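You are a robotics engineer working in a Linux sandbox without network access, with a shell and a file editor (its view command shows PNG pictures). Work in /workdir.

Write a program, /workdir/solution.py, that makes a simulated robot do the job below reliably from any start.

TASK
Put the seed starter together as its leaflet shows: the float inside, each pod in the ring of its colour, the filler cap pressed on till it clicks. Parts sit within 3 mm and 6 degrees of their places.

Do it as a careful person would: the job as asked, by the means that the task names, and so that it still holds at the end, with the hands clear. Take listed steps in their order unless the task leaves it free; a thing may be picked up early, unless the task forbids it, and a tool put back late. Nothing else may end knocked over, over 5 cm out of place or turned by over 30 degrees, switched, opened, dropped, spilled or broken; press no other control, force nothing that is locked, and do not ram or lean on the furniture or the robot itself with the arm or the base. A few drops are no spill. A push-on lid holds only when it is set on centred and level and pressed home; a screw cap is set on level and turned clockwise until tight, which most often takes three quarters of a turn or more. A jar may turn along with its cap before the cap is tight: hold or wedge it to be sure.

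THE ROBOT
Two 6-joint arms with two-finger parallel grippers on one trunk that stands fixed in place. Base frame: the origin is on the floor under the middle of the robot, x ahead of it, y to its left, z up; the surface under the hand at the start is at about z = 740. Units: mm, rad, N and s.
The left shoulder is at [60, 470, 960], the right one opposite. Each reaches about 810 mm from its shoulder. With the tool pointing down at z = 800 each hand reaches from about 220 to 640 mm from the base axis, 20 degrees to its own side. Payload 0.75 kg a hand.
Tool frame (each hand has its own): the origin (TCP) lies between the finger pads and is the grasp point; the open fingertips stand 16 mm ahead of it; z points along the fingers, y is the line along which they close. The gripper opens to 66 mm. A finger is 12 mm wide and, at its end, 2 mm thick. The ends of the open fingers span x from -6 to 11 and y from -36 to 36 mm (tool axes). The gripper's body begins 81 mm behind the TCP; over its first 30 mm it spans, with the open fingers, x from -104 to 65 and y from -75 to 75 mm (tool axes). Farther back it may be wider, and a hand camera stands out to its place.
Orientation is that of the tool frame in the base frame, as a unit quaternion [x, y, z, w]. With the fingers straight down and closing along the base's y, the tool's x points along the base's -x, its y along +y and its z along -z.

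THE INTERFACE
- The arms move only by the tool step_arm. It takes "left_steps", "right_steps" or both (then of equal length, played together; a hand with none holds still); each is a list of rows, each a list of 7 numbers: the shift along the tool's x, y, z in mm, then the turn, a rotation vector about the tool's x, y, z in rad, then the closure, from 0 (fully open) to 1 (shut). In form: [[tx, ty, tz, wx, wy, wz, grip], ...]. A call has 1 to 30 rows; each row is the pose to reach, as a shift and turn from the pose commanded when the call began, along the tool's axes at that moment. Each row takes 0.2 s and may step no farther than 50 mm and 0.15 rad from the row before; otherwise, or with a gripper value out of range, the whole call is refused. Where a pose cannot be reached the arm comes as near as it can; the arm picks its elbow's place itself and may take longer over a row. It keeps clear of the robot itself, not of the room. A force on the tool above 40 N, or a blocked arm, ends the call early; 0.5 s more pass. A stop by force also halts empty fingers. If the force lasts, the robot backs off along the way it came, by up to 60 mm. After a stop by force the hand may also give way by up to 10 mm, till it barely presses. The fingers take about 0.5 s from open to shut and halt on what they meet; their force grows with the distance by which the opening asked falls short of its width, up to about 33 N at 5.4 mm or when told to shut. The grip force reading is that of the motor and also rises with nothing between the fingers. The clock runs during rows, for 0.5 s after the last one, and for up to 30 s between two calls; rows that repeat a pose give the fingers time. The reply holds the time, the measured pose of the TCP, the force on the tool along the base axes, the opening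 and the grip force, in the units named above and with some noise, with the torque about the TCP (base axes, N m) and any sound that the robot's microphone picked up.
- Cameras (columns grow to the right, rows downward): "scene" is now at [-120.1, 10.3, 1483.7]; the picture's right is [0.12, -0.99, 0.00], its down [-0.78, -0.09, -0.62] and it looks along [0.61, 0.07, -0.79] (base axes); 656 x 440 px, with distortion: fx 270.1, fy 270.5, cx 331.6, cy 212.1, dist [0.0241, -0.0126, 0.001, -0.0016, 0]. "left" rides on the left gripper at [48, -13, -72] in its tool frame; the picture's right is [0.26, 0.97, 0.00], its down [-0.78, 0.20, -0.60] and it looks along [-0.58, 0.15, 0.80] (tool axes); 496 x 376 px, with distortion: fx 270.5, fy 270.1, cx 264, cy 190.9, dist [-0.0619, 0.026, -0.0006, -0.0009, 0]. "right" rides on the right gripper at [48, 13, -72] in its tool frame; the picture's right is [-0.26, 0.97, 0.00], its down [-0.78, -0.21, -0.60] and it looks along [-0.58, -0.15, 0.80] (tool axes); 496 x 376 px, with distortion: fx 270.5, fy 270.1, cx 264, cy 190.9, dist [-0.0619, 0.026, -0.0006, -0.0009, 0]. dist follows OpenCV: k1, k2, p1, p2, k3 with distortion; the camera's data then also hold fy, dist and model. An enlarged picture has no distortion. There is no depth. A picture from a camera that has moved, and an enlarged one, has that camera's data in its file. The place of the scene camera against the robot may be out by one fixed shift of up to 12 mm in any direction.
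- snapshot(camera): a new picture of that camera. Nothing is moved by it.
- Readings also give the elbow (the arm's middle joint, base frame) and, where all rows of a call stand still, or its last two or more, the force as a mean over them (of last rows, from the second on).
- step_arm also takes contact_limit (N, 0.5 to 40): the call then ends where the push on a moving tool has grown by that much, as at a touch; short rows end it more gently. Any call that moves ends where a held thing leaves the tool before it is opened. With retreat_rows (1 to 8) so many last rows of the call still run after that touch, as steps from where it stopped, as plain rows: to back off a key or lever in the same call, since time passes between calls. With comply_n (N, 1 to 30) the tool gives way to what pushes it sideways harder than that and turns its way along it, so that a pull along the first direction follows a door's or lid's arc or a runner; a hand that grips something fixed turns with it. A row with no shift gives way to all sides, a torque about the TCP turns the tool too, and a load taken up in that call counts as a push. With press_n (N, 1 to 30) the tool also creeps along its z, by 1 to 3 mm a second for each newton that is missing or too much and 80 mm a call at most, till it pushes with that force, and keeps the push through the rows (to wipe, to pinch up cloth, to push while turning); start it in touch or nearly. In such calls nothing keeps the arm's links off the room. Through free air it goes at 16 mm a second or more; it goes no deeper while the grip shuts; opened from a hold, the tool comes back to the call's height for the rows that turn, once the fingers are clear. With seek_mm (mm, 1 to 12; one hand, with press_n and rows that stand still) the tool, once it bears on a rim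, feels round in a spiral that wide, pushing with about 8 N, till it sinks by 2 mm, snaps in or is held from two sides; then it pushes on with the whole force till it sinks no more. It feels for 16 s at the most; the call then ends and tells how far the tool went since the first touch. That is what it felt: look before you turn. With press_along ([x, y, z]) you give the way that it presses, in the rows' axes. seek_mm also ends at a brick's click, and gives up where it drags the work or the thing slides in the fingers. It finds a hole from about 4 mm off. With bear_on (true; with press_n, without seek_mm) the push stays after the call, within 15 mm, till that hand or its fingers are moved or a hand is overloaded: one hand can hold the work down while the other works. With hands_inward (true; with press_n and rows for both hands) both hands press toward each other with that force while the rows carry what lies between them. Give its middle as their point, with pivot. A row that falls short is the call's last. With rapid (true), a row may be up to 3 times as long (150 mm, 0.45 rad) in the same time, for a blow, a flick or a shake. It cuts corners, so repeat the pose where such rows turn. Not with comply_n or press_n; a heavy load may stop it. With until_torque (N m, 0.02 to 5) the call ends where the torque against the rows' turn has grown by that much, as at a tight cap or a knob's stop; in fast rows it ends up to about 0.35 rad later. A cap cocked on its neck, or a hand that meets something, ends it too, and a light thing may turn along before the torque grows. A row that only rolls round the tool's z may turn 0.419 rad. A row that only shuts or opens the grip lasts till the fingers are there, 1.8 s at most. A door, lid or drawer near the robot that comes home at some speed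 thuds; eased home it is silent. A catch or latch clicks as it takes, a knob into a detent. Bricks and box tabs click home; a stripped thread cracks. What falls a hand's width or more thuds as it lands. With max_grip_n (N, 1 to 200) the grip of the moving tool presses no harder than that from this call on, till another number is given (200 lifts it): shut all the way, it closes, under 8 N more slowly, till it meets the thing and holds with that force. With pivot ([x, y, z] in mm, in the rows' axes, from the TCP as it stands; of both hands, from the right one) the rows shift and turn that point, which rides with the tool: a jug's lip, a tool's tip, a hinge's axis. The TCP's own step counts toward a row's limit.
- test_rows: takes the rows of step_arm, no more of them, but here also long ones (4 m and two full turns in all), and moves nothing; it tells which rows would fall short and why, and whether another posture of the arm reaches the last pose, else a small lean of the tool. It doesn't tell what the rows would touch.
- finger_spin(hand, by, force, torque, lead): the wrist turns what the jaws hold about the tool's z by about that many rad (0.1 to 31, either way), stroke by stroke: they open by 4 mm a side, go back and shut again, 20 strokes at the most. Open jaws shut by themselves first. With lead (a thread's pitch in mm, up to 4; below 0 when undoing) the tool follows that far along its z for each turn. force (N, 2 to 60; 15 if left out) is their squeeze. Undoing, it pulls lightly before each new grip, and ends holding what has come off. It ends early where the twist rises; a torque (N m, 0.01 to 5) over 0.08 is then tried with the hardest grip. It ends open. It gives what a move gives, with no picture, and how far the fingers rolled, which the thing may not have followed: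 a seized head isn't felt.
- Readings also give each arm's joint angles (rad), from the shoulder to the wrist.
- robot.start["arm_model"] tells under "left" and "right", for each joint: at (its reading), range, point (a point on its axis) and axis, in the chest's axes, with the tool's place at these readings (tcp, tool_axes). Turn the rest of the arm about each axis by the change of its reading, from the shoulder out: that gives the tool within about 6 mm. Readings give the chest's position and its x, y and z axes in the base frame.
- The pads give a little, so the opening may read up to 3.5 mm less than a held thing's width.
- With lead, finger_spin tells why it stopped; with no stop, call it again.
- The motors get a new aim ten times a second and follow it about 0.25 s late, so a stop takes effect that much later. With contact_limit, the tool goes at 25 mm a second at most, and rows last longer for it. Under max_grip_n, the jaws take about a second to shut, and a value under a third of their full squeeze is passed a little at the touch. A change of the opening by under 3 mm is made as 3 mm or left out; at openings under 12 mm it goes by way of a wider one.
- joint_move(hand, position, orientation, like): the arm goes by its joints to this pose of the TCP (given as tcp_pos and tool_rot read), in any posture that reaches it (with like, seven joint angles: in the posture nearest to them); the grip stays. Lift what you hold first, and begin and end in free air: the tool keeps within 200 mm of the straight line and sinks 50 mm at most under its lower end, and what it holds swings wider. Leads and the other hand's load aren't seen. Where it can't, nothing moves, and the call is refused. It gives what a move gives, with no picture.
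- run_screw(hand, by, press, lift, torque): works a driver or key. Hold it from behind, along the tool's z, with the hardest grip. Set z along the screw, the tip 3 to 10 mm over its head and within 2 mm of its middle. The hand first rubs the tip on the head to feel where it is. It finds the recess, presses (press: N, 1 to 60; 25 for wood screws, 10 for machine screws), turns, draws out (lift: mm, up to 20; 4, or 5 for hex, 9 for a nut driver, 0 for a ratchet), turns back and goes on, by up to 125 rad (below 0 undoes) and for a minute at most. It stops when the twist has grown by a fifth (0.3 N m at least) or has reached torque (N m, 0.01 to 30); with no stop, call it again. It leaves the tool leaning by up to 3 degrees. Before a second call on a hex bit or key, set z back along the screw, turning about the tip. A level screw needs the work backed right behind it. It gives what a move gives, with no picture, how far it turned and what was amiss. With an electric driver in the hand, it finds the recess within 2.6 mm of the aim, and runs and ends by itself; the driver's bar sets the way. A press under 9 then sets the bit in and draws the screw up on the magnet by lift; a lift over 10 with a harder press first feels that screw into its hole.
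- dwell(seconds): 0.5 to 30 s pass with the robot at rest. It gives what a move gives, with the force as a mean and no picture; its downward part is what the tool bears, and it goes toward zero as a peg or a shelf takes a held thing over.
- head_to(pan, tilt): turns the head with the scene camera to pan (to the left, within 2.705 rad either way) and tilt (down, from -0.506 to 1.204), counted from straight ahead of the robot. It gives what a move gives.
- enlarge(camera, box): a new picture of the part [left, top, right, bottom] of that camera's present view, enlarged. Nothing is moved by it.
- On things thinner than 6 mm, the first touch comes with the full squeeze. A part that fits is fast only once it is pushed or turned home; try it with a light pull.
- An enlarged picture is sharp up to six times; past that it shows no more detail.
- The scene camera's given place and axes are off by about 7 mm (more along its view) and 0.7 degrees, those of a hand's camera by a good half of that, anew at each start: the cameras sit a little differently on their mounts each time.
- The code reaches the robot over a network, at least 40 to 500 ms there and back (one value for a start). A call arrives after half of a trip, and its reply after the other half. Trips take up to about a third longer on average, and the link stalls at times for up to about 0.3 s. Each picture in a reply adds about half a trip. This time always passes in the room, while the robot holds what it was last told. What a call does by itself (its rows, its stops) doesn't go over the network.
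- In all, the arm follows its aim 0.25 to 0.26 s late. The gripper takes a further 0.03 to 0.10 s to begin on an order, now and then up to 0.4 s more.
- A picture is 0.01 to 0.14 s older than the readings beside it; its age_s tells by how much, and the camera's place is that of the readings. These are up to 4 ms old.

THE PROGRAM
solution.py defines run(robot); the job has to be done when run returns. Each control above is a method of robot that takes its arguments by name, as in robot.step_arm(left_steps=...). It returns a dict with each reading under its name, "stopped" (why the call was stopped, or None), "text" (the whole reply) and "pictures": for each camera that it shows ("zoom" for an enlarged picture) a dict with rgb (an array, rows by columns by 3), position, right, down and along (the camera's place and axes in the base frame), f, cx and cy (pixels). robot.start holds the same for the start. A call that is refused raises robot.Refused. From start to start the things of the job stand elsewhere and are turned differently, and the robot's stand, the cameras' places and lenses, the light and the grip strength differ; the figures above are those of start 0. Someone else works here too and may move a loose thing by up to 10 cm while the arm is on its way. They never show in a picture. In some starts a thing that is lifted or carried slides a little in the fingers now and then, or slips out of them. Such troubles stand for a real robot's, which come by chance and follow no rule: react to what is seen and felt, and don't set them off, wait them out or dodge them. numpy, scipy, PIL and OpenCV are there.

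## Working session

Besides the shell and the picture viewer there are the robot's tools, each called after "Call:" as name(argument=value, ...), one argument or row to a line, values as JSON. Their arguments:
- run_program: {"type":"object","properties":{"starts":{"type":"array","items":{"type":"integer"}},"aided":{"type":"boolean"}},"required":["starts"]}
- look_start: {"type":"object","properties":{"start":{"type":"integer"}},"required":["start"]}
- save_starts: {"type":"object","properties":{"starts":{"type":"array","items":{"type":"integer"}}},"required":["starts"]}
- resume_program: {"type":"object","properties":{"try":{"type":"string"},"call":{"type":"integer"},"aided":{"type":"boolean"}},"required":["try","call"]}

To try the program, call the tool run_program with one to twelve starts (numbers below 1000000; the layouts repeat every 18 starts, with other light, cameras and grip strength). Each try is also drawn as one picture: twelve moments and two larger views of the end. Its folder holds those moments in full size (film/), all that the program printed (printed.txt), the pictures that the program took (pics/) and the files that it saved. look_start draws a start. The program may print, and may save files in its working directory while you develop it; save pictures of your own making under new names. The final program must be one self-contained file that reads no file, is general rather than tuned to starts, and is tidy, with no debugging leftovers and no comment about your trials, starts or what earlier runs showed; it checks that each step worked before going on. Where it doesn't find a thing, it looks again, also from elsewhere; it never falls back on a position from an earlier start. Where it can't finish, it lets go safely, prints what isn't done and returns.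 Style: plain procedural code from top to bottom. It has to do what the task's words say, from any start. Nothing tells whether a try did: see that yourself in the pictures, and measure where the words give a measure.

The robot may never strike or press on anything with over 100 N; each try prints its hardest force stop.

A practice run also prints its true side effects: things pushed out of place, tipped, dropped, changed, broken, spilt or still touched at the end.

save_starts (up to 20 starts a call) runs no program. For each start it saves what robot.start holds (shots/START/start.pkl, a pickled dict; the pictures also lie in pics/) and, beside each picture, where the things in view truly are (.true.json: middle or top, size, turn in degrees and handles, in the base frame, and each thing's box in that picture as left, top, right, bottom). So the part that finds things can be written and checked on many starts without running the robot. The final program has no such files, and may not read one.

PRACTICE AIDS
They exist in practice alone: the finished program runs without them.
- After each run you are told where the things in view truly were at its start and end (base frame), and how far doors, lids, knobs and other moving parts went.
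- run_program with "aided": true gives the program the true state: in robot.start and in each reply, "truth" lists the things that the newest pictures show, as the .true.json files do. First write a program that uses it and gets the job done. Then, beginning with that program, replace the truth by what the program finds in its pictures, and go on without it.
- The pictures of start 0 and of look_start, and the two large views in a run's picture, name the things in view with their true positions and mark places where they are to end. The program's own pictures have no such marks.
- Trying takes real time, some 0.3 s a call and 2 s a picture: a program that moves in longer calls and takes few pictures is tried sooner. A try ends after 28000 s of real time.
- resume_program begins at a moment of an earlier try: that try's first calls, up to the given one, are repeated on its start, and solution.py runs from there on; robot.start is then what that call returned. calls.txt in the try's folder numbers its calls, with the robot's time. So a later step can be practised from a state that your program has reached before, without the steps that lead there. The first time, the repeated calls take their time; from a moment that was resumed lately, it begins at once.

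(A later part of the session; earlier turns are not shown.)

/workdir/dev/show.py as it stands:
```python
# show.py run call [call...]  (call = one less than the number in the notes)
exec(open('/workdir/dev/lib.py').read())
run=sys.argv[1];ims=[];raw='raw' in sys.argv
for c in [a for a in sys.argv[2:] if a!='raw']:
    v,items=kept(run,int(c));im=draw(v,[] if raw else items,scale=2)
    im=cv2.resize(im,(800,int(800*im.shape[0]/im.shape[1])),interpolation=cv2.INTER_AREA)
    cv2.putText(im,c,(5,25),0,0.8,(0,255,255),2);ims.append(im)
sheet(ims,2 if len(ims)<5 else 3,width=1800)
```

```bash
cd /workdir; grep -n "===== dome\|seated\|plan dome\|left\b" runs/022_start42/notes.txt | grep -v "travel\|mount" | cut -c1-330 | tail -22
```

```text
528:[452 680s]   seated ((deck 0.89 175) (cap 0.95 41) (pod 0.00 0) (dome 0.89 40) (pod 0.00 0) (dome 0.70 46) (pod 1.00 24) (pod 1.00 24) (pod 1.00 24) (pod 1.00 24) (float 1.00 17))
530:[452 680s] ===== dome
531:[452 680s] plan dome [394.4 -181.4 739.9] 7.03 right 0 30.00
566:[480 728s] left 0.83 -1.09 3.52 [-0.4 -0.7 -1.1 3.2 -1.4 0.1]
569:[487 736s]   seated ((deck 0.93 170) (cap 1.00 41) (pod 0.00 0) (dome 0.21 40) (pod 0.00 0) (dome 0.70 46) (pod 0.00 0) (dome 0.80 40) (pod 1.00 24) (pod 1.00 24) (pod 1.00 24) (float 0.95 17))
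571:[487 736s] ===== dome
572:[487 736s] plan dome [458.9 -274.7 739.9] 7.89 right 0 25.00
605:[513 781s] left 2.28 0.01 3.05 [-0.8 2.1 0.0 0.5 -3.0 0.1]
608:[520 788s]   seated ((deck 0.90 167) (cap 1.00 41) (pod 0.00 0) (dome 0.18 40) (pod 0.00 0) (dome 0.68 46) (pod 0.00 0) (dome 0.80 40) (pod 0.00 0) (dome 0.98 46) (pod 1.00 24) (pod 1.00 24) (float 0.94 17))
610:[520 788s] ===== dome
611:[520 788s] plan dome [524.1 -357.9 739.9] 8.10 right 0 20.00
644:[546 830s] left 2.12 -0.46 2.33 [-1.2 -1.7 -0.5 -2.0 -1.3 0.0]
647:[553 836s]   seated ((deck 0.91 167) (cap 0.95 41) (pod 0.00 0) (dome 0.18 40) (pod 0.00 0) (dome 0.69 46) (pod 0.00 0) (dome 0.81 40) (pod 0.00 0) (dome 0.98 46) (pod 0.00 0) (dome 0.85 40) (pod 1.00 24) (float 0.94 17))
649:[553 836s] ===== dome
650:[553 836s] plan dome [513.8 -199.1 740.0] 8.97 right 0 10.00
685:[581 880s] left 1.02 -1.08 2.50 [-1.0 0.0 -1.1 -1.7 -1.8 0.0]
688:[588 886s]   seated ((deck 0.89 164) (cap 0.93 41) (pod 0.00 0) (dome 0.18 40) (pod 0.00 0) (dome 0.70 46) (pod 0.00 0) (dome 0.78 40) (pod 0.00 0) (dome 0.97 46) (pod 0.00 0) (dome 0.85 40) (pod 0.00 0) (dome 0.98 46) (float 1.00 17))
743:[626 951s] left 0.48 -0.17 0.65 [-0.2 -0.4 -0.2 -0.2 -0.2 -0.6]
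747:[634 963s]   seated ((deck 0.92 165) (cap 0.95 41) (pod 0.00 0) (dome 0.18 40) (pod 0.00 0) (dome 0.69 46) (pod 0.00 0) (dome 0.78 40) (pod 0.00 0) (dome 0.98 46) (pod 0.00 0) (dome 0.92 40) (pod 0.00 0) (dome 1.00 46) (post 0.92 138) (float 1.00 17))
750:[634 963s] plan lamp [632.2 373.2 739.1] 6.66 left 0 30.00
797:[670 1020s] left 0.38 -1.08 1.54 [-0.1 1.6 -3.4 -0.4 -1.3 -0.7]
801:[678 1033s]   seated ((deck 0.91 164) (cap 1.00 41) (pod 0.00 0) (dome 0.26 27) (pod 0.00 0) (dome 0.72 46) (pod 0.00 0) (dome 0.87 27) (pod 0.00 0) (dome 0.99 46) (pod 0.00 0) (dome 0.96 26) (pod 0.00 0) (dome 1.00 46) (post 0.82 33) (lamp 0.76 376) (float 1.00 17))
```

```bash
cd /workdir; sed -n 167,196p runs/022_start40/notes.txt | cut -c1-200; python3 dev/show.py 022_start40 146 147 152 153
```

```text
[136 169s] ===== deck
[136 169s] travel left [322.2 16.9 899.1] height 899.09 spare 0 (189 25)
[138 176s] assembly [0.5 -0.0 -0.0 0.0 -0.0 0.1] 0.71 0.71 False
[139 176s] locate 1 [2.5 0.7] [-0.4 -0.7 1.6 -1.1 -0.1 -0.3] 1.00 5
[139 176s]   slides (310)
[139 176s] observe [0.6 1.7 -1.2 -0.1 -0.3 -0.4] [-0.0 -0.0 -0.0 -0.0 -0.0 -0.0] [0.1 -0.0 -0.0 -0.0 -0.0 0.0] ((0.81 345) (0.92 632) (0.00 0) (0.71 181))
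[141 180s]   settle [-1.1 1.1 -4.2 0.1 0.3 0.1]
[142 181s]   settle [-0.5 1.5 -1.2 0.4 0.4 0.2]
[143 182s]   settle [-0.2 1.1 -1.0 0.4 0.4 0.3]
[144 183s]   settle [0.5 -0.9 -0.9 -0.1 -0.1 0.2]
[145 183s]   settle [0.4 -0.8 -0.9 -0.1 -0.1 0.2]
[146 184s]   settle [0.3 -0.5 -0.9 -0.1 -0.1 0.1]
[147 184s] assembly [-1.4 -0.1 0.0 0.0 -0.0 -0.0] 0.39 0.51 True
[148 184s] locate 8 [2.1 0.7] [0.8 0.0 0.3 0.1 0.2 -0.2] 0.34 13
[148 184s]   slides (320)
[148 184s] observe [0.4 -0.4 0.1 -0.0 -0.2 -0.0] [-0.0 -0.0 -0.0 -0.0 0.0 -0.0] [0.2 -0.1 0.0 0.0 -0.0 -0.1] ((0.89 366) (0.85 565) (0.58 7) (0.63 327))
[148 184s] lined [-1.8 1.0 -1.2 6.1 1.9 -0.4]
[149 188s]   settle [-1.9 1.2 -3.1 0.6 0.5 0.1]
[150 188s]   settle [-1.8 1.5 -2.3 0.4 0.3 0.1]
[151 189s]   settle [-1.2 0.2 -1.7 -0.0 0.1 0.1]
[152 190s]   settle [-0.9 -0.0 -1.4 -0.2 -0.2 0.1]
[153 190s] assembly [-0.3 0.2 -0.0 0.0 -0.0 0.2] 0.47 0.47 False
[154 190s] locate 8 [1.9 0.6] [3.1 -1.8 -3.6 0.6 -0.2 -0.2] 0.57 51
[154 190s]   slides (139 199 199 200 200 200 200 200 200 204 200 202 198 199 199 200 200 200)
[154 190s] observe [-0.4 2.5 0.0 0.0 -0.2 0.6] [-0.0 0.0 0.0 -0.0 0.0 0.0] [0.0 -0.1 0.0 0.0 -0.0 -0.0] ((0.86 345) (0.78 525) (0.46 22) (0.63 317))
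[154 190s] lined [-3.7 1.0 2.2 6.4 1.1 -0.6]
[155 195s]   settle [-3.6 0.5 -2.8 0.6 0.2 -0.4]
[156 195s]   settle [-1.9 0.1 -1.4 0.4 -0.3 -0.3]
[157 196s]   settle [5.9 -0.8 5.1 -0.6 -1.7 1.1]
[157 196s] SETBACK the left hand is held up by something
```

View /workdir/pics/a.png

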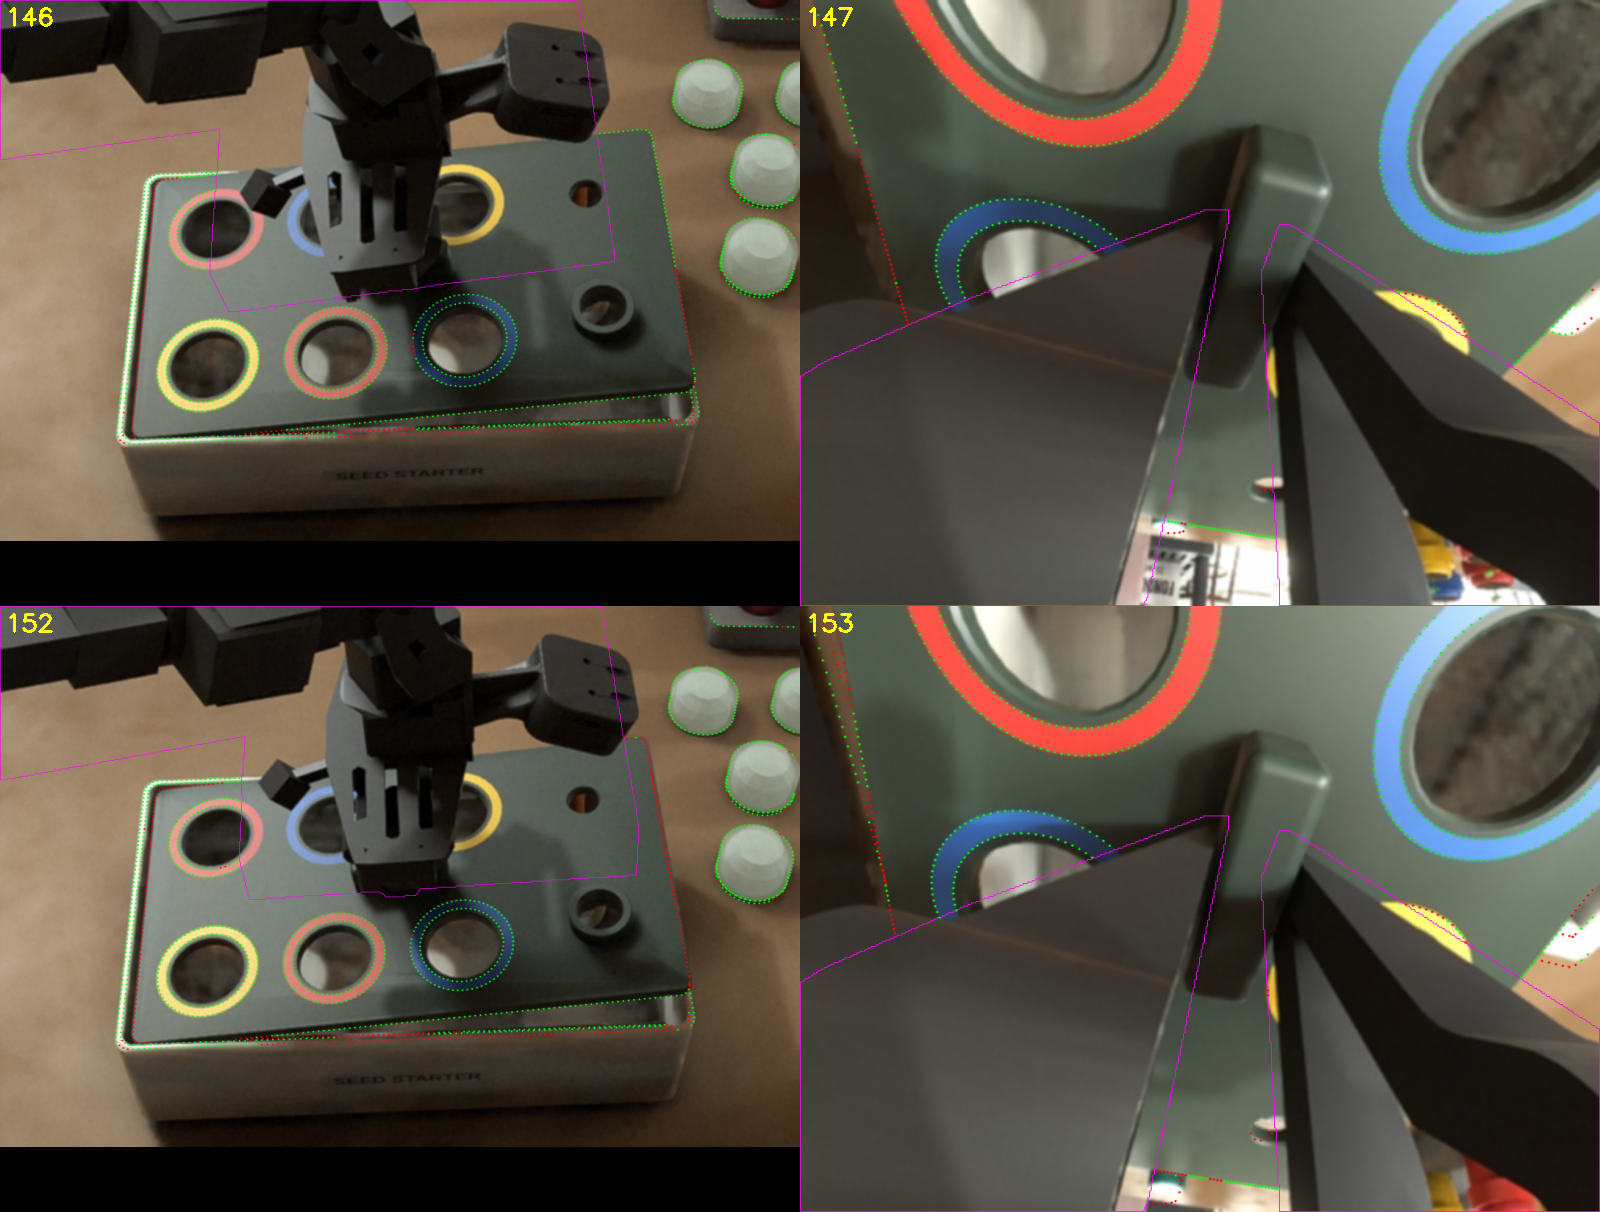

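```bash
cd /workdir; sed -n 531,567p runs/022_start42/notes.txt | cut -c1-170 | grep -v "locate\|assembly"; python3 - <<'E'
import pickle
V=pickle.load(open('/workdir/runs/022_start42/views.pkl','rb'))
print([(c,V[c]['hand']) for c in sorted(k for k in V if isinstance(k,int)) if 460<c<481])
E
```

```text
[452 680s] plan dome [394.4 -181.4 739.9] 7.03 right 0 30.00
[452 680s] travel right [406.0 -212.6 814.8] height 814.85 spare 0 (195 35)
[454 691s] look_at dome [0.2 0.6 -0.3 0.1 0.1 0.1] [0.5 0.5 -0.1 -0.0 -0.2 0.0] ((0.98 138) (0.71 341))
[456 693s] look_at dome [0.5 -0.6 -0.8 0.3 0.2 0.2] [0.6 -0.7 -0.9 -0.2 0.0 -0.0] ((0.97 165) (0.67 74))
[456 693s]   settle [-0.9 0.1 0.8 0.1 0.0 -0.4]
[458 696s] look_at dome [0.2 -0.3 0.3 -0.0 0.0 0.1] [0.2 -0.3 0.4 -0.0 0.2 0.0] ((0.94 187) (0.62 19))
[458 696s]   settle [-0.2 -0.4 0.4 -0.3 -0.0 -0.1]
[459 699s] shut dome 42.50 6.60
[461 701s] travel right [360.8 64.5 901.1] height 916.13 spare 0 (34 25)
[464 707s]   slides (-4 51 38 55 52 82 82 52)
[464 707s] observe [0.8 0.1 -0.3 0.0 0.2 0.1] [0.1 0.2 -0.3 -0.1 0.2 -0.0] [1.1 0.0 0.0 -0.0 0.2 0.0] ((0.92 150) (0.79 27) (0.76 150) (0.95 501) (0.71 134) (0.81 695) (0
[466 712s]   settle [1.9 1.1 2.5 0.2 -0.2 -0.1]
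[467 713s]   settle [0.1 0.9 4.4 0.2 0.1 0.1]
[468 714s]   settle [0.3 0.8 4.7 0.2 -0.0 0.4]
[469 715s]   settle [-0.6 -0.4 1.4 -0.3 0.0 0.7]
[471 715s]   slides (137)
[471 715s] observe [0.2 -0.1 -0.1 -0.1 0.2 0.2] [0.0 0.1 -0.0 0.2 0.0 0.0] [0.3 -0.1 -0.2 0.0 -0.0 -0.0] ((0.92 151) (0.00 0) (0.85 168) (0.91 440) (0.77 174) (0.83 702) 
[471 715s] lined [-0.3 -0.4 -0.8 -1.7 -0.4 0.5]
[472 719s] enter (1.22 1.00 0.19) [-4.3 -6.7 3.4]
[473 721s] down (1.49 0.48 0.09) [-0.1 -2.8 4.6]
[475 721s]   slides (112)
[475 721s] observe [0.6 0.3 -0.5 0.0 0.3 0.1] [0.0 -0.0 0.0 -0.1 -0.1 -0.0] [1.4 -0.4 0.0 0.2 0.6 -0.0] ((0.81 133) (0.00 0) (0.77 129) (0.89 407) (0.69 157) (0.80 617) (
[475 721s] seen 3.07 0.18 1.37
[480 728s] observe [0.1 -0.0 -0.3 -0.1 0.1 0.1] [-2.0 -0.1 -0.7 0.9 -3.7 0.1] [-1.2 0.2 0.4 -0.3 -0.4 0.0] ((0.66 94) (0.65 53) (0.73 136) (0.90 479) (0.68 208) (0.81 651
[480 728s] left 0.83 -1.09 3.52 [-0.4 -0.7 -1.1 3.2 -1.4 0.1]
[480 728s] travel right [471.8 -474.7 1048.3] height 912.38 spare 0 (38 193)
[(462, None), (463, 'right'), (469, None), (470, 'right'), (473, None), (474, 'right'), (478, None), (479, 'right')]
```

```bash
cd /workdir; python3 dev/show.py 022_start42 462 463 469 470 473 474 478 479 483
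```

```text
(no output)
```

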